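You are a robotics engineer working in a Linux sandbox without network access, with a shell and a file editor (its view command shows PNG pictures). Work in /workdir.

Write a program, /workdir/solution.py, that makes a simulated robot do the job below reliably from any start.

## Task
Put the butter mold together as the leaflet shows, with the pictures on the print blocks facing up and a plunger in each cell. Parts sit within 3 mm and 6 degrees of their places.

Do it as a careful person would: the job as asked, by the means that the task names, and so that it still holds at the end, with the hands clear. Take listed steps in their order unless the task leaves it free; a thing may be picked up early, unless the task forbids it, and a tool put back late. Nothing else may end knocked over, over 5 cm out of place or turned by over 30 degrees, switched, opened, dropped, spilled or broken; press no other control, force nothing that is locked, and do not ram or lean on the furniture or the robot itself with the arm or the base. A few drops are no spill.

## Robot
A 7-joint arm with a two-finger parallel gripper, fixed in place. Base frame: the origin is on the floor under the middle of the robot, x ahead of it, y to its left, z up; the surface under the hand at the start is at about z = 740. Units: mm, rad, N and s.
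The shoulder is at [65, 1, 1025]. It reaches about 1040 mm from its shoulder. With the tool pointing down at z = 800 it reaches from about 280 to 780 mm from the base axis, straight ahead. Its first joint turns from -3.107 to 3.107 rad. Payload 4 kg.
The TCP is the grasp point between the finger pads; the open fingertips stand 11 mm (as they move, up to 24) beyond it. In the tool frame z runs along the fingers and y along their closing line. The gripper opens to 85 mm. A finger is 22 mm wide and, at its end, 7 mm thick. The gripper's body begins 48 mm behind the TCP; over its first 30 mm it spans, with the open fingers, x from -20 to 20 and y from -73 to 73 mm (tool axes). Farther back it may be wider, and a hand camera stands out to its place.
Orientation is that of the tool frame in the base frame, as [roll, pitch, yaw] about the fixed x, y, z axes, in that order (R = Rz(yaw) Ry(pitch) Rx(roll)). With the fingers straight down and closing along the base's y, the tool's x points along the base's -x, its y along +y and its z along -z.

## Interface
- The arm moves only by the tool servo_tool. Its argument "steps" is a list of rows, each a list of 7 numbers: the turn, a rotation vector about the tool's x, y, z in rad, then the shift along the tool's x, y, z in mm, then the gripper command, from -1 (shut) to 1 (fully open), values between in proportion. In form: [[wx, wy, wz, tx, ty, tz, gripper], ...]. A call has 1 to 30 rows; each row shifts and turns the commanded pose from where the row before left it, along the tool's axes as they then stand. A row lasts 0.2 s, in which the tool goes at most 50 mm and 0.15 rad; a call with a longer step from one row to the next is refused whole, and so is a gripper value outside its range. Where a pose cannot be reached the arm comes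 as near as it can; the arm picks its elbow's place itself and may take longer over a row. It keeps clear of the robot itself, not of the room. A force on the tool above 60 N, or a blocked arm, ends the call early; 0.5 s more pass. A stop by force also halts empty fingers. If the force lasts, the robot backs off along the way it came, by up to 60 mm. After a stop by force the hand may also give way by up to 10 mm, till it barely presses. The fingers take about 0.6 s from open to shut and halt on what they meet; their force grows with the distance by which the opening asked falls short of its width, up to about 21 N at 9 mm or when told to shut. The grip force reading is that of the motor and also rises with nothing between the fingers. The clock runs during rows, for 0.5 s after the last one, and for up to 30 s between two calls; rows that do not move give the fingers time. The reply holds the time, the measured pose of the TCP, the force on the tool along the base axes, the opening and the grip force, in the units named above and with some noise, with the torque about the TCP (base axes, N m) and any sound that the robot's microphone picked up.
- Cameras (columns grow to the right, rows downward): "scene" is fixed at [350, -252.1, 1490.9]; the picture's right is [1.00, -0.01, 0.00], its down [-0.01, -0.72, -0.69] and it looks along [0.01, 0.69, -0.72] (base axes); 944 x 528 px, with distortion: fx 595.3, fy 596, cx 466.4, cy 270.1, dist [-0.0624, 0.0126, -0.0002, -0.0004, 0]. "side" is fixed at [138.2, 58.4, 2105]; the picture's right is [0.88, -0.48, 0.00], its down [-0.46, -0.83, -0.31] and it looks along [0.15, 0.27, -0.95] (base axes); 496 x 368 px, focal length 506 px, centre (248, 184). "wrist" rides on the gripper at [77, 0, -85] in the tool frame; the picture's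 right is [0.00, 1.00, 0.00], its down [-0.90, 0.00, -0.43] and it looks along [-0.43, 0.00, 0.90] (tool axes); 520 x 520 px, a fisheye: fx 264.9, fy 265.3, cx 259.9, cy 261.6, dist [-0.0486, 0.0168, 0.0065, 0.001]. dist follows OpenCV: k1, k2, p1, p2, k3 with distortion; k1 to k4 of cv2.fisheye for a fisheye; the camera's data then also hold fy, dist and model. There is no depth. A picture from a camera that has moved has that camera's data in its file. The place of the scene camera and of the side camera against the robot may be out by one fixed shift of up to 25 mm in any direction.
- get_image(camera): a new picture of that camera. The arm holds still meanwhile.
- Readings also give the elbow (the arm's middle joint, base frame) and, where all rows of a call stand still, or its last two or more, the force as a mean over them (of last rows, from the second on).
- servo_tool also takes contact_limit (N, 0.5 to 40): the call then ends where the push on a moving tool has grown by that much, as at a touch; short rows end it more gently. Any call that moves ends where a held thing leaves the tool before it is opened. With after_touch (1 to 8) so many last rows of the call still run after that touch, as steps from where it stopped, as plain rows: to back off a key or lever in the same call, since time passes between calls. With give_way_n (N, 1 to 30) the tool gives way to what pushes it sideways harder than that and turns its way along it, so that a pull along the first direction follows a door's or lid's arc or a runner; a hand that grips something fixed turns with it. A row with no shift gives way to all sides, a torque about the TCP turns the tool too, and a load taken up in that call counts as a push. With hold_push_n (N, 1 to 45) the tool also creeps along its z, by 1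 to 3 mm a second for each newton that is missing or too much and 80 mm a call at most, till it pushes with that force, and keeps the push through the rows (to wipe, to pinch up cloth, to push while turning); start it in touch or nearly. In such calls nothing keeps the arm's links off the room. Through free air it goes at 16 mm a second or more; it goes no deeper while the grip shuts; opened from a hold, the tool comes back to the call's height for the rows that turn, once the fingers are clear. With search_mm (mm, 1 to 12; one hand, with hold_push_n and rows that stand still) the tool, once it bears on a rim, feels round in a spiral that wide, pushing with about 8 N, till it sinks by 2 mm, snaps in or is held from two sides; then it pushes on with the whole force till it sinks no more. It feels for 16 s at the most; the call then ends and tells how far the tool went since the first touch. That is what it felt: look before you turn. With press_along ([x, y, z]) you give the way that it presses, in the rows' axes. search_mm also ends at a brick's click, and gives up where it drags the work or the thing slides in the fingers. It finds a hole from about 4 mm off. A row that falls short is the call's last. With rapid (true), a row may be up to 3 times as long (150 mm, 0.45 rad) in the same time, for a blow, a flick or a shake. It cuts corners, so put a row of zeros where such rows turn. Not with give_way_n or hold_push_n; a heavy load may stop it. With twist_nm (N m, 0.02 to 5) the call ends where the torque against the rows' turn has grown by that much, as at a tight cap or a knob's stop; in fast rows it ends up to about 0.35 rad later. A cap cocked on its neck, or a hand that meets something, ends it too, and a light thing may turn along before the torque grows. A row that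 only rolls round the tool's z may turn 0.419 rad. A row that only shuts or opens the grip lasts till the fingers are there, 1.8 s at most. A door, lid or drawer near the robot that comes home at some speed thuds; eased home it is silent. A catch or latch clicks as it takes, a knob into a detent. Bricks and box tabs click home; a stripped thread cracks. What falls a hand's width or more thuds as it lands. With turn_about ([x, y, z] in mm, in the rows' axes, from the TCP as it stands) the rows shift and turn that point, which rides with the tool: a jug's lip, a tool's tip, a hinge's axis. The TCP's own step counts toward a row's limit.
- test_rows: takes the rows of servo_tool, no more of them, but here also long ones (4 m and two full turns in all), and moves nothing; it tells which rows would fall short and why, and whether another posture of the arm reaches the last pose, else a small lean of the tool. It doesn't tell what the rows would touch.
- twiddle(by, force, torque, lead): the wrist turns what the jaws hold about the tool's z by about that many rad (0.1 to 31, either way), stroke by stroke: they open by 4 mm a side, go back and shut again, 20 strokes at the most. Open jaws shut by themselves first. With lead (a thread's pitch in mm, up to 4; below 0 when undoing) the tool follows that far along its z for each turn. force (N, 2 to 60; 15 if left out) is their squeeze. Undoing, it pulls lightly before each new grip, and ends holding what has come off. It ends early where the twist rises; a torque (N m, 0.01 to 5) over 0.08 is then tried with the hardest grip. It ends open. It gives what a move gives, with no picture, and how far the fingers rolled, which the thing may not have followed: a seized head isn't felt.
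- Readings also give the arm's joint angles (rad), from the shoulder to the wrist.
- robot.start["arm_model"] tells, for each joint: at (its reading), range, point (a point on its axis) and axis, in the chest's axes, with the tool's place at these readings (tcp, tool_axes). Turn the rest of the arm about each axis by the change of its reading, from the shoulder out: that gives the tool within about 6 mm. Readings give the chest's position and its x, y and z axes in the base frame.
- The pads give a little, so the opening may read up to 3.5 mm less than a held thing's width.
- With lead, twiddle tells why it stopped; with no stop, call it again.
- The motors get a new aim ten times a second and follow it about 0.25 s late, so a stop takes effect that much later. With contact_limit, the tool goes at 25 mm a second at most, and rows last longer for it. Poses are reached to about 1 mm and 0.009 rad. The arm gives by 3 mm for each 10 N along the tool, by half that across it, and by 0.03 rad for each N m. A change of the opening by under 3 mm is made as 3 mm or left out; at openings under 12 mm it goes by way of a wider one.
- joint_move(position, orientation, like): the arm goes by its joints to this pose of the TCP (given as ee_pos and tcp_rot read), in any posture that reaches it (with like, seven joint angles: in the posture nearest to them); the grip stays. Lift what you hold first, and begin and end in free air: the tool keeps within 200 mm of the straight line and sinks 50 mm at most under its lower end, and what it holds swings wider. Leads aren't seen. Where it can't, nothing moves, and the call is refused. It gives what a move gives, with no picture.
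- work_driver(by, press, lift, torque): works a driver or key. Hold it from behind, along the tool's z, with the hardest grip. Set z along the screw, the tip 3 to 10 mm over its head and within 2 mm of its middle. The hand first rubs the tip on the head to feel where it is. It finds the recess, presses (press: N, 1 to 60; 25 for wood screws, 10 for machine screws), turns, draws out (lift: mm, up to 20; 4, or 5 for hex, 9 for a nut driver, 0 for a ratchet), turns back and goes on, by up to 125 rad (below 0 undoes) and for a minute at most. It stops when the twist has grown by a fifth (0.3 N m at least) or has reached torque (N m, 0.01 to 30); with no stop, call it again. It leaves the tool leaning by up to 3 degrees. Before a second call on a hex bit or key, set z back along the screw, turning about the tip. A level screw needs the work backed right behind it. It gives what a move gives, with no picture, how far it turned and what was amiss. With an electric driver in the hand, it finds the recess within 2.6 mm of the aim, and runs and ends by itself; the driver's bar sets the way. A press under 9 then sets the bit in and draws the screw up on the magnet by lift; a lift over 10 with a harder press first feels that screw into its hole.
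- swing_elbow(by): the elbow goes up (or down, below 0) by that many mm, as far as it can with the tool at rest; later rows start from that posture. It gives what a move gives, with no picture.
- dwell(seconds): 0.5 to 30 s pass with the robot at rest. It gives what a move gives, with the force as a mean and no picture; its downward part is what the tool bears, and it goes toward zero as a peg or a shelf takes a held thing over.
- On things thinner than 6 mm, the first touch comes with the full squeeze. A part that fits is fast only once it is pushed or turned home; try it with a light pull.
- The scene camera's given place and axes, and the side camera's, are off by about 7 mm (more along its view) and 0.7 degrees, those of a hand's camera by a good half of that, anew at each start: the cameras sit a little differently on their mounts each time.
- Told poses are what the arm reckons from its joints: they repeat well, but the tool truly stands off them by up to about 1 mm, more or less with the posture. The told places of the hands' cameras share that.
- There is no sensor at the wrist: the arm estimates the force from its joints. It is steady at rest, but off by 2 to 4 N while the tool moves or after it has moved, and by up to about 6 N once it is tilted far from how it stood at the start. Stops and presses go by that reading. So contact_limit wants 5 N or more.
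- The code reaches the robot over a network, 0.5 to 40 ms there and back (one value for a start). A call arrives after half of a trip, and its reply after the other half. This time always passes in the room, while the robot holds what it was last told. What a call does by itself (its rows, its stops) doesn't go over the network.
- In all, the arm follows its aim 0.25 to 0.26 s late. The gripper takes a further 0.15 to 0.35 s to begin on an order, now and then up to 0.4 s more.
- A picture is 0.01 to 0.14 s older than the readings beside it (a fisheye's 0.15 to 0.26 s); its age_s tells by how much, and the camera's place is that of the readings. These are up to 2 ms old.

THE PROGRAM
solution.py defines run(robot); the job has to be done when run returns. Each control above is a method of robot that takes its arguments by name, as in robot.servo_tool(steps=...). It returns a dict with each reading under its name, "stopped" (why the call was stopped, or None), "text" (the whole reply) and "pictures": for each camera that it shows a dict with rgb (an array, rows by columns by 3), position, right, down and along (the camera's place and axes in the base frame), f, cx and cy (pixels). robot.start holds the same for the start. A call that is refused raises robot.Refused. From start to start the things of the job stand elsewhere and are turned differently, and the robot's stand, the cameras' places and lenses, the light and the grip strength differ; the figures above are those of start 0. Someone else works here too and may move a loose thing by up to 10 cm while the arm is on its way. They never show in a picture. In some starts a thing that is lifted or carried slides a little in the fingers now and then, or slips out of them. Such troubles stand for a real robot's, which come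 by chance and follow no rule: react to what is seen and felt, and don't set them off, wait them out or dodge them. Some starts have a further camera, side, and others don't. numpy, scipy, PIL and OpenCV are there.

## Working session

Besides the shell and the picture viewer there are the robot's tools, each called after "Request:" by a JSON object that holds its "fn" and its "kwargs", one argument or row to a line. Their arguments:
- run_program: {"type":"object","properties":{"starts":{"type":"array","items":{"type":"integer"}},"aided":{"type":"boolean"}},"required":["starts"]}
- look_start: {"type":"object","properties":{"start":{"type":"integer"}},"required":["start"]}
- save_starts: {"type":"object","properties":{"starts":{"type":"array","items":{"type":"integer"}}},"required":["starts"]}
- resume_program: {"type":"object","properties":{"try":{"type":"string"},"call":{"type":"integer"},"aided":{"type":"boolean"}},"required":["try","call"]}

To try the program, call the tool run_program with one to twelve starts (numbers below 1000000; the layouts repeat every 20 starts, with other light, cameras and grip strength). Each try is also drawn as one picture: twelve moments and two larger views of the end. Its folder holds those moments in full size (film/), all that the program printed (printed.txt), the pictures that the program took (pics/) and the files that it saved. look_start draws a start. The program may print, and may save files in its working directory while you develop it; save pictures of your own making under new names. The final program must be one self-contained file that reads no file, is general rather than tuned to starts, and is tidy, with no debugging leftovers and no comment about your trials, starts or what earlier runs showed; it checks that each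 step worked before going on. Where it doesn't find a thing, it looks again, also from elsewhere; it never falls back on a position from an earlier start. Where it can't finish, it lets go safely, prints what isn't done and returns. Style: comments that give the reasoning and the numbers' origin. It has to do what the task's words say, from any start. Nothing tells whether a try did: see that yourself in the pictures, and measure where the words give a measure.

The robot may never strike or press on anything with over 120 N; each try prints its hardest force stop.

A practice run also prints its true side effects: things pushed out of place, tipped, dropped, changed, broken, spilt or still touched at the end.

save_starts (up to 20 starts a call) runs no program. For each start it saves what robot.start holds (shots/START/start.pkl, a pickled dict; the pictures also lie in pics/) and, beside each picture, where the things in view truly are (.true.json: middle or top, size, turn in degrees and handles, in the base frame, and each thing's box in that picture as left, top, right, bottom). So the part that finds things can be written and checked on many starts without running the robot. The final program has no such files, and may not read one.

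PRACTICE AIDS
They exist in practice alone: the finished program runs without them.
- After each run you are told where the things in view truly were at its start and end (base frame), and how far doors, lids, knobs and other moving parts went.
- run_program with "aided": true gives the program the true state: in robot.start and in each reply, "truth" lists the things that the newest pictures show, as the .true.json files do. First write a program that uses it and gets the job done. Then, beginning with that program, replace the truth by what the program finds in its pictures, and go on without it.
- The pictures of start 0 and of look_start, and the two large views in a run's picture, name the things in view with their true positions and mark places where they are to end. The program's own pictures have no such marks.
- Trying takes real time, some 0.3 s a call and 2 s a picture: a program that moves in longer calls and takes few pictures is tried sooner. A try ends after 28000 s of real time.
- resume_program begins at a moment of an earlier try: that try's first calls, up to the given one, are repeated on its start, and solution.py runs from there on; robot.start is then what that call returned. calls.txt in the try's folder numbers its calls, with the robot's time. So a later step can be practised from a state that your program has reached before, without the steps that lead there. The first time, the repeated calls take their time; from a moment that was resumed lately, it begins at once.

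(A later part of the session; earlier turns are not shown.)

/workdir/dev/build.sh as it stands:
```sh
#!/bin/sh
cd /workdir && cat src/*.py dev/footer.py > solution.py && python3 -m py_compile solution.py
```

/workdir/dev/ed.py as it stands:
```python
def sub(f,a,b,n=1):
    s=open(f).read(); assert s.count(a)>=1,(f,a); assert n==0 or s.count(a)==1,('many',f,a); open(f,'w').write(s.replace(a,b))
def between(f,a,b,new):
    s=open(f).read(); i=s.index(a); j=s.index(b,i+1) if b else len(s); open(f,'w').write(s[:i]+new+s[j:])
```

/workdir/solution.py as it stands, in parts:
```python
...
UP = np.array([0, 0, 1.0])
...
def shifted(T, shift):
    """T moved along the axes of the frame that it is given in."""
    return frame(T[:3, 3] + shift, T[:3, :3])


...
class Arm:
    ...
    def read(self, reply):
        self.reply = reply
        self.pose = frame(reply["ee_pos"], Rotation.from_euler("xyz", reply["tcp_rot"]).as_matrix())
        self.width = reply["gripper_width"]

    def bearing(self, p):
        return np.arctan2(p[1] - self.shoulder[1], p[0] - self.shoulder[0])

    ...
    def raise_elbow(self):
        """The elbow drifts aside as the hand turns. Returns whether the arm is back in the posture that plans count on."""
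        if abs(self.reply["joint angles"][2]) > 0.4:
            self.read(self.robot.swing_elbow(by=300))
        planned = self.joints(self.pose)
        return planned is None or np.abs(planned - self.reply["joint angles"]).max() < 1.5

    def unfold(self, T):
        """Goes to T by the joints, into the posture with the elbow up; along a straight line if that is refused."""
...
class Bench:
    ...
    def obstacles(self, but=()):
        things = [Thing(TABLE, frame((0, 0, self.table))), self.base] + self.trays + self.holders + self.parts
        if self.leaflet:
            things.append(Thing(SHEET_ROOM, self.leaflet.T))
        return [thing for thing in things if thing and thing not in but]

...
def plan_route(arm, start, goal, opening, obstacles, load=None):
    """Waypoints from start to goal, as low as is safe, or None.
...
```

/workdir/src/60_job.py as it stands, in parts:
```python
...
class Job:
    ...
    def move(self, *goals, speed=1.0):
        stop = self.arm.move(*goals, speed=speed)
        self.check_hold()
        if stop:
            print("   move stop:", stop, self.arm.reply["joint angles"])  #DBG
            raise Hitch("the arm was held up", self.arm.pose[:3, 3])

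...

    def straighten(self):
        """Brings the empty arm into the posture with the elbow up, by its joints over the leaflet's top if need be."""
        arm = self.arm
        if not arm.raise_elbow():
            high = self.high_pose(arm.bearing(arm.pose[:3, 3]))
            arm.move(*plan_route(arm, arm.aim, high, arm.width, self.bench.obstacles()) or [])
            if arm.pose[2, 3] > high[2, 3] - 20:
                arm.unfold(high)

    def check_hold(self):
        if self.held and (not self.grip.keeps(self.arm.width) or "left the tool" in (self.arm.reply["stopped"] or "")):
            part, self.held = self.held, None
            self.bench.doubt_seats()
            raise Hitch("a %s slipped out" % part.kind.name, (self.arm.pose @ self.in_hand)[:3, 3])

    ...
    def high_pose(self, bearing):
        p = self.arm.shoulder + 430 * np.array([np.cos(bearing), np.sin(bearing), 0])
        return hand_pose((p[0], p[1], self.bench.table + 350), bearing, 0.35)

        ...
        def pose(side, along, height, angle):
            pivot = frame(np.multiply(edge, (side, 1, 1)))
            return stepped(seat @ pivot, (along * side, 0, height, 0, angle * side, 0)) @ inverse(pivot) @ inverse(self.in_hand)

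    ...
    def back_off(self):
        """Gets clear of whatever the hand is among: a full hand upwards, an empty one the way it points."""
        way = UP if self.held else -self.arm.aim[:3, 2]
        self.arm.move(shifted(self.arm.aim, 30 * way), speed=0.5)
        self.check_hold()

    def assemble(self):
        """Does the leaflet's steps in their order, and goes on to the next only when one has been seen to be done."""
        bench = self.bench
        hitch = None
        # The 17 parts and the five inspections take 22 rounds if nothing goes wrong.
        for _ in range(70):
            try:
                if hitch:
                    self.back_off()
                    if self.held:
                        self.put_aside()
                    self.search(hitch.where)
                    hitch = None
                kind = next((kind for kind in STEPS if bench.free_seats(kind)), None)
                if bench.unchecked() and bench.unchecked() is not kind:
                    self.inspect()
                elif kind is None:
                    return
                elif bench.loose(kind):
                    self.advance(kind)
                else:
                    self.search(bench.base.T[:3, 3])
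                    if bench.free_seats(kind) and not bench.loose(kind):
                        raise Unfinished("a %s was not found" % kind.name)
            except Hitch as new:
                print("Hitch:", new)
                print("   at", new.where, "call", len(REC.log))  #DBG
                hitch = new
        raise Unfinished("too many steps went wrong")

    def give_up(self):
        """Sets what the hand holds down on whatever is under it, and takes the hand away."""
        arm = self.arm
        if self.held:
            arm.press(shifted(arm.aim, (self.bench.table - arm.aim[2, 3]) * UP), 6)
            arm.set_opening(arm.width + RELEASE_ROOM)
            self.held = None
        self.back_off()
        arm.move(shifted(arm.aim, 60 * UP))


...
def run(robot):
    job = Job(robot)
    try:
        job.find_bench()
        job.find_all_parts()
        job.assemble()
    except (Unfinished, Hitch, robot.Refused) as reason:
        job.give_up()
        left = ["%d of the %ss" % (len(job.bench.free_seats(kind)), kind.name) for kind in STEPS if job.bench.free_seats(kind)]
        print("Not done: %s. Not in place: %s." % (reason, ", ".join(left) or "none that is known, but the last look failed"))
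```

Request:
{"fn": "run_program", "kwargs": {
  "starts": [62,72,73,75,76,77]
}}

```text
start 62: the program ran to its end; ended at 717 s after 400 calls; force stops 0; side effects: none; picture: runs/033_start62/film.png
truly, at the start (base frame, mm): marble mold base middle [458.0, 417.0, 752.0], turned -48.0 degrees; print block middle [509.0, 137.0, 754.0], turned -47.0 degrees; print block middle [560.0, 185.0, 754.0], turned -47.0 degrees; print block middle [611.0, 233.0, 754.0], turned -47.0 degrees; print block middle [775.0, 309.0, 750.0], turned -100.0 degrees; grooved side board middle [136.0, 664.0, 775.0], turned 43.0 degrees; grooved side board middle [177.0, 620.0, 775.0], turned 43.0 degrees; mold divider middle [152.0, 487.0, 777.0], turned 43.0 degrees; mold divider middle [192.0, 524.0, 777.0], turned 43.0 degrees; mold divider middle [232.0, 562.0, 777.0], turned 43.0 degrees; mold divider middle [272.0, 600.0, 777.0], turned 43.0 degrees; mold divider middle [312.0, 638.0, 777.0], turned 43.0 degrees; mold clamp middle [679.0, 48.0, 769.0], turned 73.0 degrees; mold clamp middle [736.0, 144.0, 771.0], turned -47.0 degrees; butter plunger middle [547.0, 89.0, 780.0], turned 141.0 degrees; butter plunger middle [613.0, 128.0, 780.0], turned -47.0 degrees
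truly, at the end (base frame, mm): marble mold base middle [458.0, 417.0, 752.0], turned -48.0 degrees; print block middle [440.0, 438.0, 769.0], turned -48.0 degrees; print block middle [477.0, 398.0, 769.0], turned -48.0 degrees; print block middle [513.0, 357.0, 769.0], turned -48.0 degrees; print block middle [405.0, 478.0, 769.0], turned -138.0 degrees; grooved side board middle [480.0, 436.0, 785.0], turned 132.0 degrees; grooved side board middle [438.0, 398.0, 785.0], turned -48.0 degrees; mold divider middle [531.0, 337.0, 797.0], turned -48.0 degrees; mold divider middle [495.0, 377.0, 797.0], turned -48.0 degrees; mold divider middle [459.0, 418.0, 797.0], turned -48.0 degrees; mold divider middle [423.0, 458.0, 797.0], turned -48.0 degrees; mold divider middle [387.0, 498.0, 797.0], turned -48.0 degrees; mold clamp middle [371.0, 515.0, 815.0], turned 132.0 degrees; mold clamp middle [546.0, 320.0, 815.0], turned -48.0 degrees; butter plunger middle [405.0, 479.0, 815.0], turned -138.0 degrees; butter plunger middle [477.0, 398.0, 815.0], turned -48.0 degrees

start 72: the program ran to its end; ended at 676 s after 385 calls; force stops 0; side effects: none; picture: runs/033_start72/film.png
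truly, at the start (base frame, mm): marble mold base middle [482.0, -177.0, 752.0], turned -176.0 degrees; print block middle [353.0, -325.0, 754.0], turned -88.0 degrees; print block middle [423.0, -322.0, 754.0], turned -88.0 degrees; print block middle [493.0, -320.0, 754.0], turned -88.0 degrees; print block middle [563.0, -318.0, 754.0], turned -88.0 degrees; grooved side board middle [440.0, 313.0, 775.0], turned 10.0 degrees; grooved side board middle [451.0, 254.0, 775.0], turned 10.0 degrees; mold divider middle [358.0, 156.0, 777.0], turned 10.0 degrees; mold divider middle [412.0, 166.0, 777.0], turned 10.0 degrees; mold divider middle [466.0, 176.0, 777.0], turned 10.0 degrees; mold divider middle [520.0, 186.0, 777.0], turned 10.0 degrees; mold divider middle [574.0, 196.0, 777.0], turned 10.0 degrees; mold clamp middle [369.0, -473.0, 771.0], turned 58.0 degrees; mold clamp middle [503.0, -481.0, 771.0], turned 128.0 degrees; butter plunger middle [355.0, -403.0, 780.0], turned -88.0 degrees; butter plunger middle [425.0, -400.0, 780.0], turned -88.0 degrees
truly, at the end (base frame, mm): marble mold base middle [482.0, -177.0, 752.0], turned -176.0 degrees; print block middle [564.0, -171.0, 769.0], turned -86.0 degrees; print block middle [510.0, -175.0, 769.0], turned -86.0 degrees; print block middle [456.0, -179.0, 769.0], turned -86.0 degrees; print block middle [402.0, -182.0, 769.0], turned -86.0 degrees; grooved side board middle [480.0, -149.0, 785.0], turned -176.0 degrees; grooved side board middle [484.0, -205.0, 785.0], turned 4.0 degrees; mold divider middle [374.0, -185.0, 797.0], turned 4.0 degrees; mold divider middle [482.0, -177.0, 797.0], turned 4.0 degrees; mold divider middle [429.0, -181.0, 797.0], turned 4.0 degrees; mold divider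 middle [536.0, -174.0, 797.0], turned 4.0 degrees; mold divider middle [590.0, -170.0, 797.0], turned 4.0 degrees; mold clamp middle [352.0, -186.0, 815.0], turned 4.0 degrees; mold clamp middle [613.0, -168.0, 815.0], turned -176.0 degrees; butter plunger middle [564.0, -171.0, 815.0], turned -86.0 degrees; butter plunger middle [510.0, -175.0, 815.0], turned -86.0 degrees

start 73: the program ran to its end; ended at 702 s after 386 calls; force stops 0; side effects: none; picture: runs/033_start73/film.png
truly, at the start (base frame, mm): marble mold base middle [381.0, 434.0, 752.0], turned -45.0 degrees; print block middle [444.0, 140.0, 754.0], turned -45.0 degrees; print block middle [494.0, 189.0, 754.0], turned -45.0 degrees; print block middle [543.0, 239.0, 754.0], turned -45.0 degrees; print block middle [746.0, 278.0, 750.0], turned -173.0 degrees; grooved side board middle [46.0, 673.0, 775.0], turned 45.0 degrees; grooved side board middle [88.0, 630.0, 775.0], turned 45.0 degrees; mold divider middle [66.0, 496.0, 777.0], turned 45.0 degrees; mold divider middle [105.0, 535.0, 777.0], turned 45.0 degrees; mold divider middle [144.0, 573.0, 777.0], turned 45.0 degrees; mold divider middle [184.0, 612.0, 777.0], turned 45.0 degrees; mold divider middle [223.0, 650.0, 777.0], turned 45.0 degrees; mold clamp middle [558.0, 35.0, 771.0], turned -167.0 degrees; mold clamp middle [665.0, 135.0, 771.0], turned -51.0 degrees; butter plunger middle [499.0, 85.0, 780.0], turned -45.0 degrees; butter plunger middle [549.0, 134.0, 780.0], turned -45.0 degrees
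truly, at the end (base frame, mm): marble mold base middle [381.0, 434.0, 752.0], turned -45.0 degrees; print block middle [439.0, 377.0, 769.0], turned -45.0 degrees; print block middle [363.0, 454.0, 769.0], turned -45.0 degrees; print block middle [401.0, 415.0, 769.0], turned -45.0 degrees; print block middle [324.0, 492.0, 769.0], turned -45.0 degrees; grooved side board middle [361.0, 415.0, 785.0], turned -45.0 degrees; grooved side board middle [401.0, 455.0, 785.0], turned 135.0 degrees; mold divider middle [458.0, 358.0, 797.0], turned -45.0 degrees; mold divider middle [420.0, 397.0, 797.0], turned -45.0 degrees; mold divider middle [382.0, 435.0, 797.0], turned -45.0 degrees; mold divider middle [343.0, 473.0, 797.0], turned -44.0 degrees; mold divider middle [306.0, 512.0, 797.0], turned -45.0 degrees; mold clamp middle [290.0, 528.0, 815.0], turned -45.0 degrees; mold clamp middle [474.0, 342.0, 815.0], turned -45.0 degrees; butter plunger middle [324.0, 493.0, 815.0], turned 45.0 degrees; butter plunger middle [362.0, 455.0, 815.0], turned -44.0 degrees

start 75: the program ran to its end; ended at 799 s after 436 calls; force stops 0; side effects: none; picture: runs/033_start75/film.png
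truly, at the start (base frame, mm): marble mold base middle [478.0, 79.0, 752.0], turned -132.0 degrees; print block middle [357.0, -158.0, 754.0], turned -88.0 degrees; print block middle [427.0, -156.0, 754.0], turned -88.0 degrees; print block middle [497.0, -153.0, 754.0], turned -88.0 degrees; print block middle [760.0, -216.0, 750.0], turned -68.0 degrees; grooved side board middle [442.0, 486.0, 775.0], turned 3.0 degrees; grooved side board middle [445.0, 426.0, 775.0], turned 3.0 degrees; mold divider middle [339.0, 341.0, 777.0], turned 3.0 degrees; mold divider middle [394.0, 343.0, 777.0], turned 3.0 degrees; mold divider middle [449.0, 346.0, 777.0], turned 3.0 degrees; mold divider middle [504.0, 349.0, 777.0], turned 3.0 degrees; mold divider middle [559.0, 352.0, 777.0], turned 3.0 degrees; mold clamp middle [415.0, -327.0, 769.0], turned 0.0 degrees; mold clamp middle [605.0, -306.0, 769.0], turned -144.0 degrees; butter plunger middle [360.0, -236.0, 780.0], turned -88.0 degrees; butter plunger middle [430.0, -234.0, 780.0], turned -88.0 degrees
truly, at the end (base frame, mm): marble mold base middle [478.0, 79.0, 752.0], turned -132.0 degrees; print block middle [460.0, 59.0, 769.0], turned -42.0 degrees; print block middle [532.0, 140.0, 769.0], turned -42.0 degrees; print block middle [496.0, 100.0, 769.0], turned -42.0 degrees; print block middle [424.0, 19.0, 769.0], turned 138.0 degrees; grooved side board middle [458.0, 98.0, 785.0], turned -132.0 degrees; grooved side board middle [500.0, 61.0, 785.0], turned 48.0 degrees; mold divider middle [406.0, -1.0, 797.0], turned -132.0 degrees; mold divider middle [442.0, 39.0, 797.0], turned 48.0 degrees; mold divider middle [478.0, 79.0, 797.0], turned 48.0 degrees; mold divider middle [514.0, 120.0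, 797.0], turned 48.0 degrees; mold divider middle [550.0, 160.0, 797.0], turned 48.0 degrees; mold clamp middle [391.0, -18.0, 815.0], turned 48.0 degrees; mold clamp middle [566.0, 178.0, 815.0], turned -132.0 degrees; butter plunger middle [461.0, 59.0, 815.0], turned -42.0 degrees; butter plunger middle [497.0, 100.0, 815.0], turned -42.0 degrees
Hitch: a board slipped out

start 76: the program ran to its end; ended at 722 s after 406 calls; force stops 0; side effects: none; picture: runs/033_start76/film.png
truly, at the start (base frame, mm): marble mold base middle [399.0, 449.0, 752.0], turned -130.0 degrees; print block middle [573.0, 142.0, 754.0], turned -37.0 degrees; print block middle [615.0, 198.0, 754.0], turned -37.0 degrees; print block middle [657.0, 254.0, 754.0], turned -37.0 degrees; print block middle [699.0, 310.0, 754.0], turned -37.0 degrees; grooved side board middle [198.0, 675.0, 775.0], turned 44.0 degrees; grooved side board middle [240.0, 631.0, 775.0], turned 44.0 degrees; mold divider middle [216.0, 498.0, 777.0], turned 44.0 degrees; mold divider middle [255.0, 536.0, 777.0], turned 44.0 degrees; mold divider middle [295.0, 574.0, 777.0], turned 44.0 degrees; mold divider middle [335.0, 612.0, 777.0], turned 44.0 degrees; mold divider middle [375.0, 650.0, 777.0], turned 44.0 degrees; mold clamp middle [713.0, 74.0, 771.0], turned 75.0 degrees; mold clamp middle [781.0, 137.0, 769.0], turned 55.0 degrees; butter plunger middle [636.0, 95.0, 780.0], turned -37.0 degrees; butter plunger middle [678.0, 151.0, 780.0], turned -37.0 degrees
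truly, at the end (base frame, mm): marble mold base middle [399.0, 449.0, 752.0], turned -130.0 degrees; print block middle [381.0, 429.0, 769.0], turned -40.0 degrees; print block middle [417.0, 470.0, 769.0], turned -40.0 degrees; print block middle [452.0, 511.0, 769.0], turned -41.0 degrees; print block middle [347.0, 388.0, 769.0], turned -41.0 degrees; grooved side board middle [378.0, 468.0, 785.0], turned -130.0 degrees; grooved side board middle [421.0, 431.0, 785.0], turned 50.0 degrees; mold divider middle [400.0, 450.0, 797.0], turned 50.0 degrees; mold divider middle [364.0, 408.0, 797.0], turned 49.0 degrees; mold divider middle [435.0, 491.0, 797.0], turned 49.0 degrees; mold divider middle [329.0, 367.0, 797.0], turned 49.0 degrees; mold divider middle [470.0, 532.0, 797.0], turned 49.0 degrees; mold clamp middle [314.0, 350.0, 815.0], turned 49.0 degrees; mold clamp middle [484.0, 550.0, 815.0], turned 49.0 degrees; butter plunger middle [347.0, 388.0, 815.0], turned 49.0 degrees; butter plunger middle [453.0, 512.0, 815.0], turned -41.0 degrees

start 77: the program ran to its end; ended at 703 s after 391 calls; force stops 0; side effects: none; picture: runs/033_start77/film.png
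truly, at the start (base frame, mm): marble mold base middle [427.0, 473.0, 752.0], turned 148.0 degrees; print block middle [462.0, 166.0, 754.0], turned -45.0 degrees; print block middle [511.0, 216.0, 754.0], turned -45.0 degrees; print block middle [560.0, 266.0, 754.0], turned -45.0 degrees; print block middle [712.0, 354.0, 750.0], turned -33.0 degrees; grooved side board middle [90.0, 688.0, 775.0], turned 44.0 degrees; grooved side board middle [132.0, 645.0, 775.0], turned 44.0 degrees; mold divider middle [109.0, 511.0, 777.0], turned 44.0 degrees; mold divider middle [148.0, 550.0, 777.0], turned 44.0 degrees; mold divider middle [188.0, 588.0, 777.0], turned 44.0 degrees; mold divider middle [227.0, 626.0, 777.0], turned 44.0 degrees; mold divider middle [267.0, 664.0, 777.0], turned 44.0 degrees; mold clamp middle [597.0, 89.0, 771.0], turned -45.0 degrees; mold clamp middle [694.0, 156.0, 769.0], turned -153.0 degrees; butter plunger middle [546.0, 102.0, 780.0], turned -141.0 degrees; butter plunger middle [566.0, 161.0, 780.0], turned -45.0 degrees
truly, at the end (base frame, mm): marble mold base middle [427.0, 473.0, 752.0], turned 148.0 degrees; print block middle [358.0, 516.0, 769.0], turned -32.0 degrees; print block middle [451.0, 458.0, 769.0], turned -32.0 degrees; print block middle [496.0, 430.0, 769.0], turned -32.0 degrees; print block middle [404.0, 487.0, 769.0], turned 58.0 degrees; grooved side board middle [442.0, 497.0, 785.0], turned 148.0 degrees; grooved side board middle [412.0, 449.0, 785.0], turned -32.0 degrees; mold divider middle [519.0, 416.0, 797.0], turned -32.0 degrees; mold divider middle [474.0, 444.0, 797.0], turned -32.0 degrees; mold divider middle [428.0, 473.0, 797.0], turned -32.0 degrees; mold divider middle [382.0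, 502.0, 797.0], turned -32.0 degrees; mold divider middle [336.0, 530.0, 797.0], turned -32.0 degrees; mold clamp middle [539.0, 403.0, 815.0], turned -33.0 degrees; mold clamp middle [317.0, 542.0, 815.0], turned -32.0 degrees; butter plunger middle [405.0, 487.0, 815.0], turned -122.0 degrees; butter plunger middle [360.0, 516.0, 815.0], turned -32.0 degrees
```

```bash
cd /workdir && grep -n -B8 -A22 "slipped" runs/033_start75/dbg.txt | cut -c1-170
```

```text
41-   base [-0.1  0.1 -0.  -0.   0.  -0.9] 1.0 [189. 189.]
42-   passed [-0.1 -0.5 13.6 -0.8 -2.3 -3.8]  [ 0.1  0.  -0.6]
43-   hook -1 [ 0.9  2.2 -1.6] [-16.2, -16.2]
44-   after  [ 0.6 -0.4  0.1  2.4 -2.3  0.2] stopped in row [0.5 2.1 0.8]
45-board to 1 lean 0.0 t 272.2 call 141 width 12 cost 0.0 end lean 0.0
46-   refit [-0.  -0.   0.   0.   0.   0.1] 0.98
47-   refit [-0.1  0.   0.   0.   0.  -0.1] 0.96
48-   offset [ 0.8  0.3 -0.3  0.6  4.  -2.4] width 12.0 42.2 [0.8, 2.1, 0.9]
49:Hitch: a board slipped out
50-   at [441.8 482.  825. ] call 151
51-   base [ 0.  -0.4  0.   0.  -0.  -0.6] 0.7 [473. 678.]
52-   board [-0.4 -0.4  0.   0.  -0.  -0.7] 0.98 [712. 922.]
53-   fallen board [441.2 485.1 743.9] [ 0.  -0.1  1. ] 0.91 False None
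54-   missing [0, 0, 0, 0, 0] call 168
55-   base [ 0.   0.3 -0.  -0.   0.   1.6] 0.98 [1184. 1205.]
56-   board [0.  0.  0.  0.  0.  0.6] 0.88 [2145. 2303.]
57-   check block 3 [ 0.   0.7 -0.2 -4.1 -2.3 -2.9] 209 215 3
58-   check block 2 [ 0.7  0.3  0.3  1.  -8.5  2.8] 206 212 2
59-   check block 1 [ 0.3  0.2  0.4  3.2 11.7  4.2] 214 223 1
60-   check block 0 [ 0.1 -0.1  0.1  0.  -3.8 -3.1] 215 225 0
61-   check board 0 [-0.1  0.1  0.   2.2  2.8 -0.2] 964 1098 0
62-board to 1 lean 0.14 t 358.1 call 177 width 12 cost 0.0 end lean 0.0
63-   refit [-0.   0.1  0.3  1.7  1.2  0.3] 0.99
64-   refit [-0.   0.   0.1  0.4  0.7  0.2] 0.98
65-   offset [ 0.3  0.3  0.   3.5 -1.  -2.9] width 12.0 42.3 [1.1, -0.3, -0.3]
66-   in hand [-0.  -0.1 -0.  -1.1  0.4 -0.5] 0.85 width 12.0
67-   base [ 0.2 -0.  -0.   0.  -0.   0.1] 1.0 [61. 61.]
68-   board [-0.2 -0.1  0.   0.   0.  -0.2] 0.93 [266. 282.]
69-   passed [-0.1 -0.2 13.7 -1.7 -0.6  0.6]  [-1.1  0.1 -0.1]
70-   hook -1 [-2.   0.4 -1.1] [-15.9, -15.9]
71-   after  [ 0.2  0.5  0.6 -1.7  3.4 -1.4] stopped in row [-0.2  1.7 -0.1]
```

View /workdir/runs/033_start75/film.png

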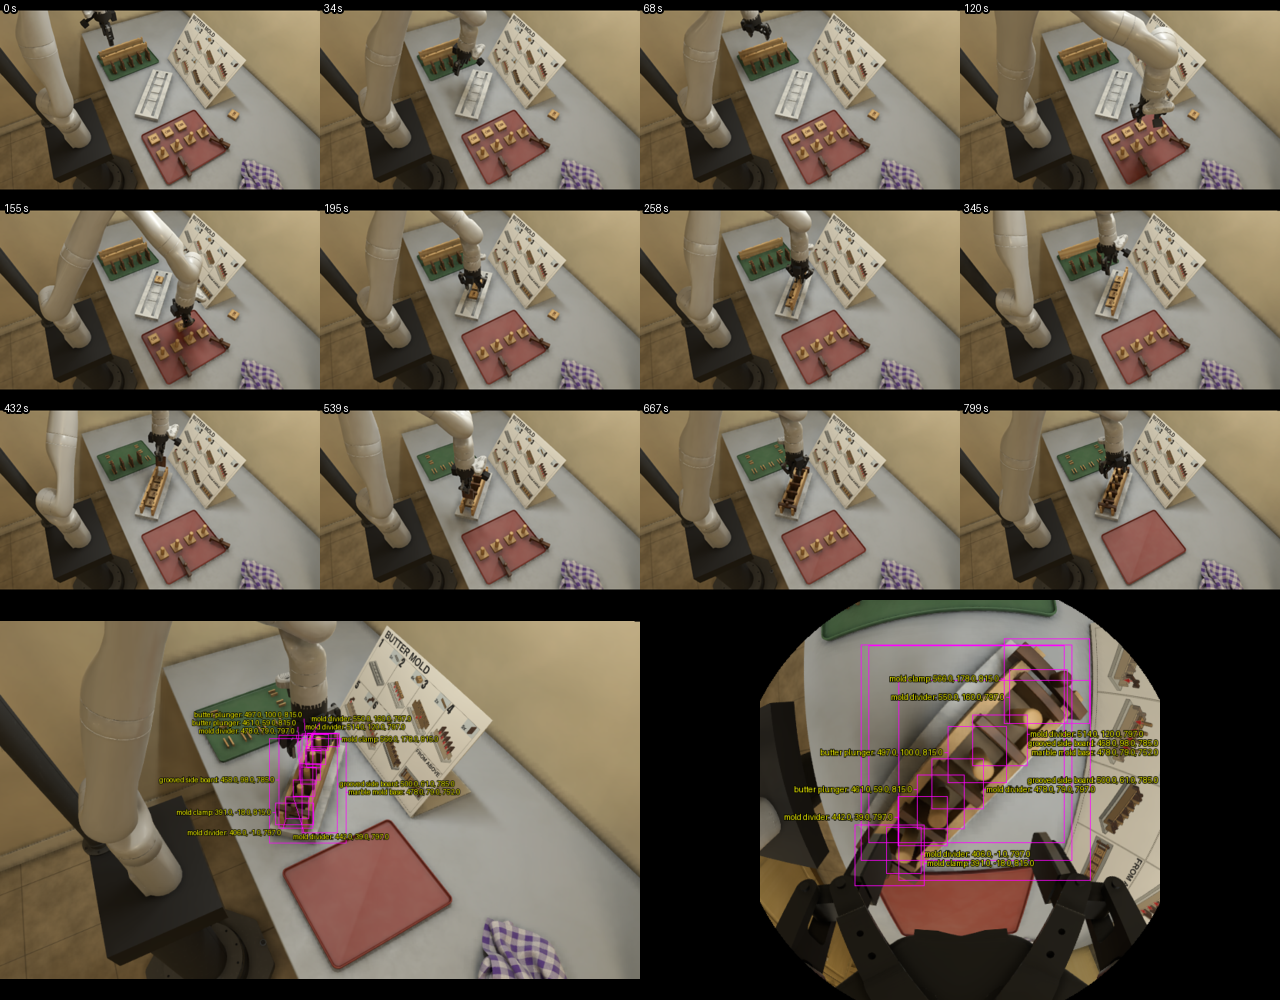

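```bash
cd /workdir && for d in runs/0{11,15,16,24,32,33}_*; do f=$d/dbg.txt; [ -f $f ] || f=$d/printed.txt; grep -q INJECT $f && continue; grep -H -A1 -E "slipped|not where" $f | tr '\n' ' ' | sed 's/runs\/[^ ]*txt-//g' | cut -c1-330; grep -h "fallen" $f | cut -c1-100; done | grep -v '^$'
```

```text
   fallen block [737.4 271.1 739.1] [-0.  0.  1.] 0.92 True None
runs/016_start40/dbg.txt:Hitch: a plunger is not where it was    at [549.8 317.1 779. ] call 359 
   fallen plunger [476.5 350.4 743.5] [0. 0. 1.] 0.85 True None
runs/024_start44/dbg.txt:Hitch: a block slipped out    at [561.4  44.5 795.6] call 84 -- runs/024_start44/dbg.txt:Hitch: a plunger is not where it was    at [ 503.5 -342.7  779. ] call 387 
   fallen block [568.2  13.4 762.9] [-0.2 -0.   1. ] 0.86 False None
   fallen plunger [ 426.3 -335.5  743.5] [ 0. -0.  1.] 0.91 True None
runs/024_start54/dbg.txt:Hitch: a block slipped out    at [539.  287.5 771.4] call 104 -- runs/024_start54/dbg.txt:Hitch: a plunger slipped out    at [299.1 352.3 849. ] call 394 
   fallen block [608.6 294.2 748.2] [-0.1  0.1  1. ] 0.82 False None
   fallen plunger [339.7 312.1 739. ] [ 0. -0.  1.] 0.85 True None
   fallen block [403.9 476.5 759.2] [-0. -0.  1.] 0.67 False 3
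   fallen block [403.5 476.1 759. ] [-0. -0.  1.] 0.62 False None
runs/032_start68/dbg.txt:Hitch: a block is not where it was    at [461.  223.5 754. ] call 76 
   fallen block [414.1 198.4 744.2] [ 0. -0.  1.] 0.83 False None
runs/032_start71/dbg.txt:Hitch: a plunger is not where it was    at [578.3  -6.9 778.7] call 407 
   fallen plunger [559.9  43.7 743.2] [0. 0. 1.] 0.9 True None
runs/033_start75/dbg.txt:Hitch: a board slipped out    at [441.8 482.  825. ] call 151 
   fallen board [441.2 485.1 743.9] [ 0.  -0.1  1. ] 0.91 False None
```

```bash
cd /workdir && cat src/22_search.py src/23_calib.py; cat dev/t_plan.py
```

```text
# ---------------------------------------------------------------- searching

# A colour is told by three logarithms, taken against the table's colour so that exposure and
# colour cast drop out: green, red over green, green over blue. These are the ranges of each stuff.
STUFFS = {
    "table": ((-0.6, 0.15), (-0.07, 0.07), (-0.09, 0.09)),
    "marble": ((0.12, 2.0), (-0.06, 0.06), (-0.06, 0.08)),
    "paper": ((-0.08, 0.3), (0.035, 0.10), (0.08, 0.20)),
    "light wood": ((-0.65, 0.4), (0.10, 0.33), (0.30, 0.70)),
    "dark wood": ((-1.80, -0.6), (0.19, 0.41), (0.14, 0.48)),
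    "red tray": ((-1.80, -0.5), (0.50, 1.20), (-0.10, 0.30)),
    "green tray": ((-1.60, -0.3), (-0.60, -0.12), (0.10, 0.50)),
}


def likeness(colours, stuff, table_colour):
    """From 1 for colours inside the stuff's ranges to 0 for those well outside."""
    r, g, b = np.moveaxis(np.log(np.maximum(colours, 4) / table_colour), -1, 0)
    like = 1
    for value, (low, high), fade in zip((g, r - g, g - b), STUFFS[stuff], (0.15, 0.05, 0.07)):
        like = like * np.clip(1 + np.minimum(value - low, high - value) / fade, 0, 1)
    return like


def woodiness(colours, table_colour):
    """Like likeness, for either wood in any light: redder than the greys, and yellower than the red tray."""
    r, g, b = np.moveaxis(np.log(np.maximum(colours, 4) / table_colour), -1, 0)
    return np.clip(1 + np.minimum(r - g - 0.12, g - b - 0.75 * (r - g) + 0.08) / 0.04, 0, 1)


def edge_field(image, faint):
    """Edges as complex numbers: twice their direction, and a size that levels off at 1 above faint."""
    slope = cv2.Sobel(image, cv2.CV_32F, 1, 0) / 8 + 1j * cv2.Sobel(image, cv2.CV_32F, 0, 1) / 8
    field = (np.atleast_3d(slope) ** 2).mean(2)
    return field / (np.abs(field) + faint ** 2)


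class Map:
    """The views laid out flat at one height and averaged. Only what lies at that height stays sharp."""

    def __init__(self, views, centre, half, step, stuff, table_colour):
        self.step = step
        count = 4 * int(half / step / 2)
        line = (np.arange(count) - count // 2) * step
        self.points = np.dstack([*np.meshgrid(line, line), np.zeros((count, count))]) + centre
        self.edges, self.like, self.weight = 0, 0, 0
        for view in views:
            coarse = self.points[2::4, 2::4].reshape(-1, 3)
            # Near and steep sights count most: they are sharper, and less is hidden in them.
            way = view.eye - coarse
            weight = view.shows(coarse) * (300 * way[:, 2] / (way ** 2).sum(1)) ** 3
            weight = cv2.erode(weight.reshape(count // 4, -1).astype(np.float32), np.ones((3, 3)))
            weight = cv2.resize(weight, (count, count))
            colours = view.sample(view.project(self.points))
            self.edges = self.edges + weight * edge_field(colours, 1.5 * step)
            self.like = self.like + weight * likeness(colours, stuff, table_colour)
            self.weight = self.weight + weight
        self.edges, self.like = self.edges / (self.weight + 0.01), self.like / (self.weight + 0.01)

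    def matches(self, shape, level, yaws, most):
        """The poses at which the shape's cut at this level best fits the map's edges and colour."""
        count = int((np.hypot(*shape.half) + 10) / self.step)
        line = np.arange(-count, count + 1) * self.step
        grid = np.dstack([*np.meshgrid(line, line), np.full((len(line), len(line)), level - 0.5)]).reshape(-1, 3)
        cut = shape.boxes[(shape.boxes[:, 0, 2] < level - 0.5) & (shape.boxes[:, 1, 2] > level - 0.5)]
        cut = cut + [[-0.01, -0.01, -99], [0.01, 0.01, 99]]
        best, best_yaw = np.full(self.like.shape, -1.0), np.zeros(self.like.shape)
        for yaw in yaws:
            gap = box_distance(grid @ turn((0, 0, yaw)), cut).reshape(len(line), -1).astype(np.float32)
            inside = cv2.GaussianBlur((gap < 0.1).astype(np.float32), (0, 0), 0.8)
            ring = ((gap > 2) & (gap < 9)).astype(np.float32)
            colour = cv2.filter2D(self.like.astype(np.float32), -1, inside / inside.sum() - 0.6 * ring / ring.sum())
            back = np.exp(-2j * yaw)
            outline = (edge_field(inside, 0.2) * back).real.astype(np.float32)
            edges = cv2.filter2D((self.edges * back).real.astype(np.float32), -1, outline / np.abs(outline).sum())
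            score = np.sqrt(np.maximum(colour, 0) * np.maximum(edges, 0))
            best_yaw[score > best] = yaw
            best = np.maximum(best, score)
        rows, columns = np.nonzero((best == cv2.dilate(best, np.ones((9, 9)))) & (best > 0.15))
        order = np.argsort(-best[rows, columns])[:most]
        return [(best[i, j], flat(*(self.points[i, j] - (0, 0, level)), best_yaw[i, j]))
                for i, j in zip(rows[order], columns[order])]


def depths(eye, rays, things, slack):
    """How far each ray runs till it meets one of the things, each grown by slack."""
    depth, grow = np.full(rays.shape[:2], np.inf), [[-slack], [slack]]
    for thing in things:
        start, ways = apply(inverse(thing.T), [eye]), rays @ thing.T[:3, :3]
        low, high = thing.shape.bounds[0] + grow
        towards = (low + high) / 2 - start[0]
        near = np.linalg.norm(np.cross(ways, towards), axis=2) < np.linalg.norm(high - low) / 2
        depth[near] = np.minimum(depth[near], first_hit(start, ways[near], thing.shape.solid + grow))
    return depth


class Hull:
    """The space round a place where the views show wood that no known thing accounts for.

    A part fits where none of it reaches into empty space and its edges run along the hull's surface.
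    """

    STEP = 3.0

    def __init__(self, views, corner, size, wooden, plain, top, table_colour):
        """corner lies on the table, and top is the convex outline of the table's top."""
        self.corner = corner
        counts = (np.array(size) / self.STEP).astype(int)
        points = corner + self.STEP * np.indices(counts).reshape(3, -1).T
        votes, against = np.zeros(len(points)), np.zeros(len(points))
        for view in views:
            left = np.nonzero(against < 1.5)[0]
            pixels = view.project(points[left])
            inside = view.inside(pixels)
            left, (columns, rows) = left[inside], np.rint(pixels[inside]).astype(int).T
            rays = view.rays()
            hand = Thing(Shape("hand", hand_boxes(view.width)[:-2], spacing=99), view.tool)
            wood, other = depths(view.eye, rays, wooden + [hand], 2.5), depths(view.eye, rays, plain, -0.5)
            # The floor beyond the table has the colour of wood too.
            ground = view.eye[:2] + rays[..., :2] * (view.eye[2] - corner[2]) / np.maximum(-rays[..., 2:], 0.01)
            telling = (other < wood) & ((ground @ top.equations[:, :2].T + top.equations[:, 2]).max(2) < 0)
            like = woodiness(view.smooth, table_colour)[rows, columns]
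            seen = np.linalg.norm(points[left] - view.eye, axis=1) < np.minimum(wood, other)[rows // 2, columns // 2]
            against[left] += seen * (1 - like)
            votes[left] += seen * like * telling[rows // 2, columns // 2]
        empty = against > 0.7 + 0.1 * votes
        for thing in wooden + plain:
            local = apply(inverse(thing.T), points[~empty])
            solid = box_distance(local, thing.shape.bounds) < 0
            solid[solid] = box_distance(local[solid], thing.shape.solid) < -0.5
            empty[~empty] = solid
        self.full = ndimage.binary_opening((~empty & (votes > 1.5)).reshape(counts), np.ones((2, 2, 2)))
        outside, beside, within = (ndimage.distance_transform_edt(mask, self.STEP)
                                   for mask in (empty.reshape(counts), ~self.full, np.pad(self.full, 1)))
        # Distances count from the faces between the cells, not from their middles.
        astray = np.clip(beside + within[1:-1, 1:-1, 1:-1] - self.STEP / 2, 0, 40)
        self.misfit = ndimage.gaussian_filter(np.maximum(outside - self.STEP / 2, 0) + 0.35 * astray, 0.6)
        # The hull's separate lumps, those that most views agree on first.
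        labels, _ = ndimage.label(self.full)
        weights = np.bincount(labels.ravel(), votes ** 3)[1:]
        self.lumps = [corner + self.STEP * np.argwhere(labels == 1 + i) for i in np.argsort(-weights)[:4]]

    def misfits(self, points, turns, middles):
        cells = (points @ np.swapaxes(turns, -1, -2) + middles[..., None, :] - self.corner) / self.STEP
        values = ndimage.map_coordinates(self.misfit, np.moveaxis(cells, -1, 0), order=1, mode="nearest")
        return (values + np.maximum(-cells[..., 2], 0) * self.STEP).mean(-1)

    def matches(self, shape, lump, most):
        """The poses at which the shape fits the lump best, found by a random search whose steps shrink."""
        if len(lump) * self.STEP ** 3 < 0.3 * np.ptp(shape.boxes, axis=1).prod(1).sum():
            return []
        chance = np.random.default_rng(0)
        middle = shape.skin.mean(0)
        points = chance.permutation(shape.skin - middle)[:70]
        # A turn is measured by how far it moves the points, so a long part turns more freely about its length.
        levers = np.sqrt(points.var(0).sum() - points.var(0))
        turns, middles = Rotation.random(6000, random_state=chance).as_matrix(), chance.choice(lump, 6000)
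        misfits = self.misfits(points, turns, middles)
        for size, count in zip(np.geomspace(6, 0.5, 20), np.geomspace(300, 60, 20).astype(int)):
            best = np.argsort(misfits)[:count]
            steps = chance.normal(0, size, (count, 16, 6))
            steps[:, 0] = 0
            swings = Rotation.from_rotvec(steps[..., 3:].reshape(-1, 3) / levers).as_matrix().reshape(count, 16, 3, 3)
            turns, middles = turns[best, None] @ swings, middles[best, None] + steps[..., :3]
            misfits = self.misfits(points, turns, middles)
            turns, middles, misfits = (a[np.arange(count), misfits.argmin(1)] for a in (turns, middles, misfits))
        found = []
        for i in np.argsort(misfits):
            T = frame(middles[i] - turns[i] @ middle, turns[i])
            if len(found) < most and misfits[i] < 4 and all(
                    cKDTree(apply(other, shape.skin)).query(apply(T, shape.skin))[0].max() > 6 for other in found):
                found.append(T)
        return found


# ---------------------------------------------------------------- the wrist camera's mount

# The mount as the task gives it; the true one is off by some 4 mm and 0.007 rad at each start.
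MOUNT = frame((76.7, 0, -84.5), turn((-0.349, -0.3485, 1.5425)))
MOUNT_DOUBT = np.array([4, 4, 4, 0.007, 0.007, 0.007])


def calibrate(shape, T, views):
    """The camera's mount and the pose of a level thing, from views of it with the hand at various turns."""
    corners = np.array(list(itertools.product(*shape.boxes[0].T)))

    def poses(x):
        for view in views:
            view.camera = view.tool @ stepped(MOUNT, x[4:])
        return stepped(T, (*x[:3], 0, 0, x[3]))

    def misses(x, seen):
        points = apply(poses(x), corners)
        return np.concatenate([trust * (view.project(points) - pixels).ravel() for view, pixels, trust in seen]
                              + [x[4:] / MOUNT_DOUBT])

    # Each view is first fitted by itself, so that no edge is taken for its neighbour.
    x = np.zeros(10)
    for shift in (14, 8, 4):
        seen = []
        for view in views:
            own = snap(shape, poses(x), [view], (), (shift, shift, 0, 0, 0, shift / 350))
            own, agreed = fit(shape, own, [view], (), (6, 6, 8, 0.015, 0.015, 0.02), spreads=(4, 3, 2, 1.5, 1))
            seen.append((view, view.project(apply(own, corners)), agreed ** 6))
        x = least_squares(misses, x, loss="soft_l1", x_scale=np.r_[4, 4, 4, 0.01, MOUNT_DOUBT], args=(seen,)).x
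    for spread in (2.5, 1.5, 1.0, 0.8):
        H = np.diag(np.r_[np.full(4, 1e-6), MOUNT_DOUBT ** -2.0])
        g, pose = -H @ x, poses(x)
        for view in views:
            edges = Edges(shape, pose, view, (), int(2.5 * spread) + 1)
            if len(edges.points):
                offset, weight = edges.weights(spread)
                J = np.column_stack([edges.slopes(pose)[:, [0, 1, 2, 5]]]
                                    + [edges.moves(pose, step) / 1e-3 for step in np.eye(6) * 1e-3])
                H += J.T @ (J * weight[:, None])
                g += J.T @ (offset * weight)
        x = x + np.linalg.solve(H, g)
    return stepped(MOUNT, x[4:]), poses(x)
"""Can the planner stand up parts that lie in random ways on the table?"""
exec(open('/workdir/dev/lib.py').read())
import time
class Stop(Exception): pass
class J(Job):
    def __init__(s,b,arm): s.bench,s.arm,s.held=b,arm,None; s.steps=[]
    def transfer(s,part,grip,goal):
        b=s.bench; l=lambda T: round(float(np.arccos(min(1,-T[2,2]))*np.sign(T[2,0])),2)
        s.steps.append(f'w{grip.width:.0f} c{grip.cost:.2f} {l(part.T@grip.tool)}>{l(goal.T@grip.tool)} '+('seat' if goal.seat is not None else 'spot'))
        h=b.lift_needed(part) or 30; b.parts.remove(part); load=Thing(part.shape,inverse(grip.tool))
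        rise=HOVER+22+(0 if goal.seat is None else part.kind.entry)
        if plan_route(s.arm,s.arm.aim,grip.drawn_back(part.T),grip.width+12,b.obstacles()+[part]) is None: s.steps.append('NOROUTE1')
        if plan_route(s.arm,shifted(part.T@grip.tool,h*UP),shifted(goal.T@grip.tool,rise*UP),grip.width,b.obstacles(),load) is None: s.steps.append('NOROUTE2')
        if goal.seat is not None: raise Stop
        b.parts.append(Part(part.kind,goal.T))
    def drag(s,part,tool,shift): s.steps.append('drag'); part.T=shifted(part.T,shift)
REC=type('R',(),{'log':[]})
rng=np.random.default_rng(int(sys.argv[1]))
RESTS={'block edge':(BLOCKS,turn((np.pi/2,0,0))),'block over':(BLOCKS,turn((np.pi,0,0))),'divider flat':(DIVIDERS,turn((0,np.pi/2,0))),'divider edge':(DIVIDERS,turn((np.pi/2,0,0))),
 'clamp flat':(CLAMPS,turn((0,np.pi/2,0))),'plunger side':(PLUNGERS,turn((0,np.pi/2+0.22,0))),'board flat':(BOARDS,turn((np.pi/2,0,0))),'board flat2':(BOARDS,turn((-np.pi/2,0,0))),'board over':(BOARDS,turn((np.pi,0,0)))}
for name,(kind,rest) in RESTS.items():
    if len(sys.argv)>3 and not any(a in name for a in sys.argv[3:]): continue
    for n in range(int(sys.argv[2])):
        s=int(rng.integers(20)); b,arm=full(s); arm.aim=Job.high_pose(type('x',(),{'arm':arm,'bench':b}),arm.bearing(b.base.T[:3,3]))
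        for k in STEPS[:STEPS.index(kind)]:
            for i,p in enumerate(b.loose(k)): p.seat=i; p.T=b.base.T@k.seats[i]
        L=b.loose(kind); keep=L[int(rng.integers(len(L)))]; rest_=[p for p in L if p is not keep]
        for i,p in zip(rng.permutation(len(kind.seats)),rest_): p.seat=int(i); p.T=b.base.T@kind.seats[i]
        b.parts.remove(keep); sh=kind.shape; mid=sh.bounds[0].mean(0); out=apply(frame(R=rest),sh.skin-mid)
        for tries in range(3000):
            u=rng.random(); xy=(keep.T[:2,3]*u+b.base.T[:2,3]*(1-u))+rng.normal(0,50,2); yaw=rng.uniform(0,6.28)
            fl=b.floors_under(apply(flat(*xy,0,yaw),out[::6]*(0.7,0.7,1))[None,:,:2])[0]
            if not fl: continue
            T=flat(*xy,fl-out[:,2].min(),yaw)@frame(-rest@mid,rest)
            if min(Thing(sh,shifted(T,1.0*UP)).gap(o) for o in b.obstacles())>0.5: break
        else: print(name,s,'no place'); continue
        b.parts.append(Part(kind,T)); j=J(b,arm); t=time.time()
        import io,contextlib
        try:
            with contextlib.redirect_stdout(io.StringIO()):
                for _ in range(7): j.advance(kind)
            j.steps.append('LOOP')
        except Stop: pass
        except Unfinished as e: j.steps.append('STUCK')
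        print(name,s,'r%.0f'%np.linalg.norm(xy-arm.shoulder[:2]),'gap%.0f'%min(Thing(sh,T).gap(o,60) for o in b.screens() if o.shape is not sh or o.seat is not None),' | '.join(j.steps),'%.0fs'%(time.time()-t),flush=True)
```

```bash
cd /workdir && python3 - <<'EOF'
exec(open('dev/ed.py').read())
f='src/60_job.py'
between(f,"    def straighten(self):","    def check_hold(self):",'''    def withdraw(self):
        """Takes the empty hand up to a high pose, if there is a safe way. Returns that pose."""
        arm = self.arm
        high = self.high_pose(arm.bearing(arm.pose[:3, 3]))
        arm.move(*plan_route(arm, arm.aim, high, arm.width, self.bench.obstacles()) or [])
        return high

    def straighten(self):
        """Brings the empty arm into the posture with the elbow up; if need be by its joints, over the leaflet's top."""
        if not self.arm.raise_elbow():
            high = self.withdraw()
            if self.arm.pose[2, 3] > high[2, 3] - 20:
                self.arm.unfold(high)

''')
sub(f,'''        """Sets what the hand holds down on whatever is under it, and takes the hand away."""''','''        """Sets what the hand holds down on whatever is under it, and gets the fingers clear."""''')
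sub(f,'''        self.back_off()
        arm.move(shifted(arm.aim, 60 * UP))
''','''        self.back_off()
''')
sub(f,'''but the last look failed"))
''','''but the last look failed"))
    job.withdraw()
''')
EOF
sh dev/build.sh && echo 'INJECT.update(block=1,divider=1,clamp=1,plunger=1,p=0.4,rows=(2,10))' >> solution.py
```

```text
(no output)
```

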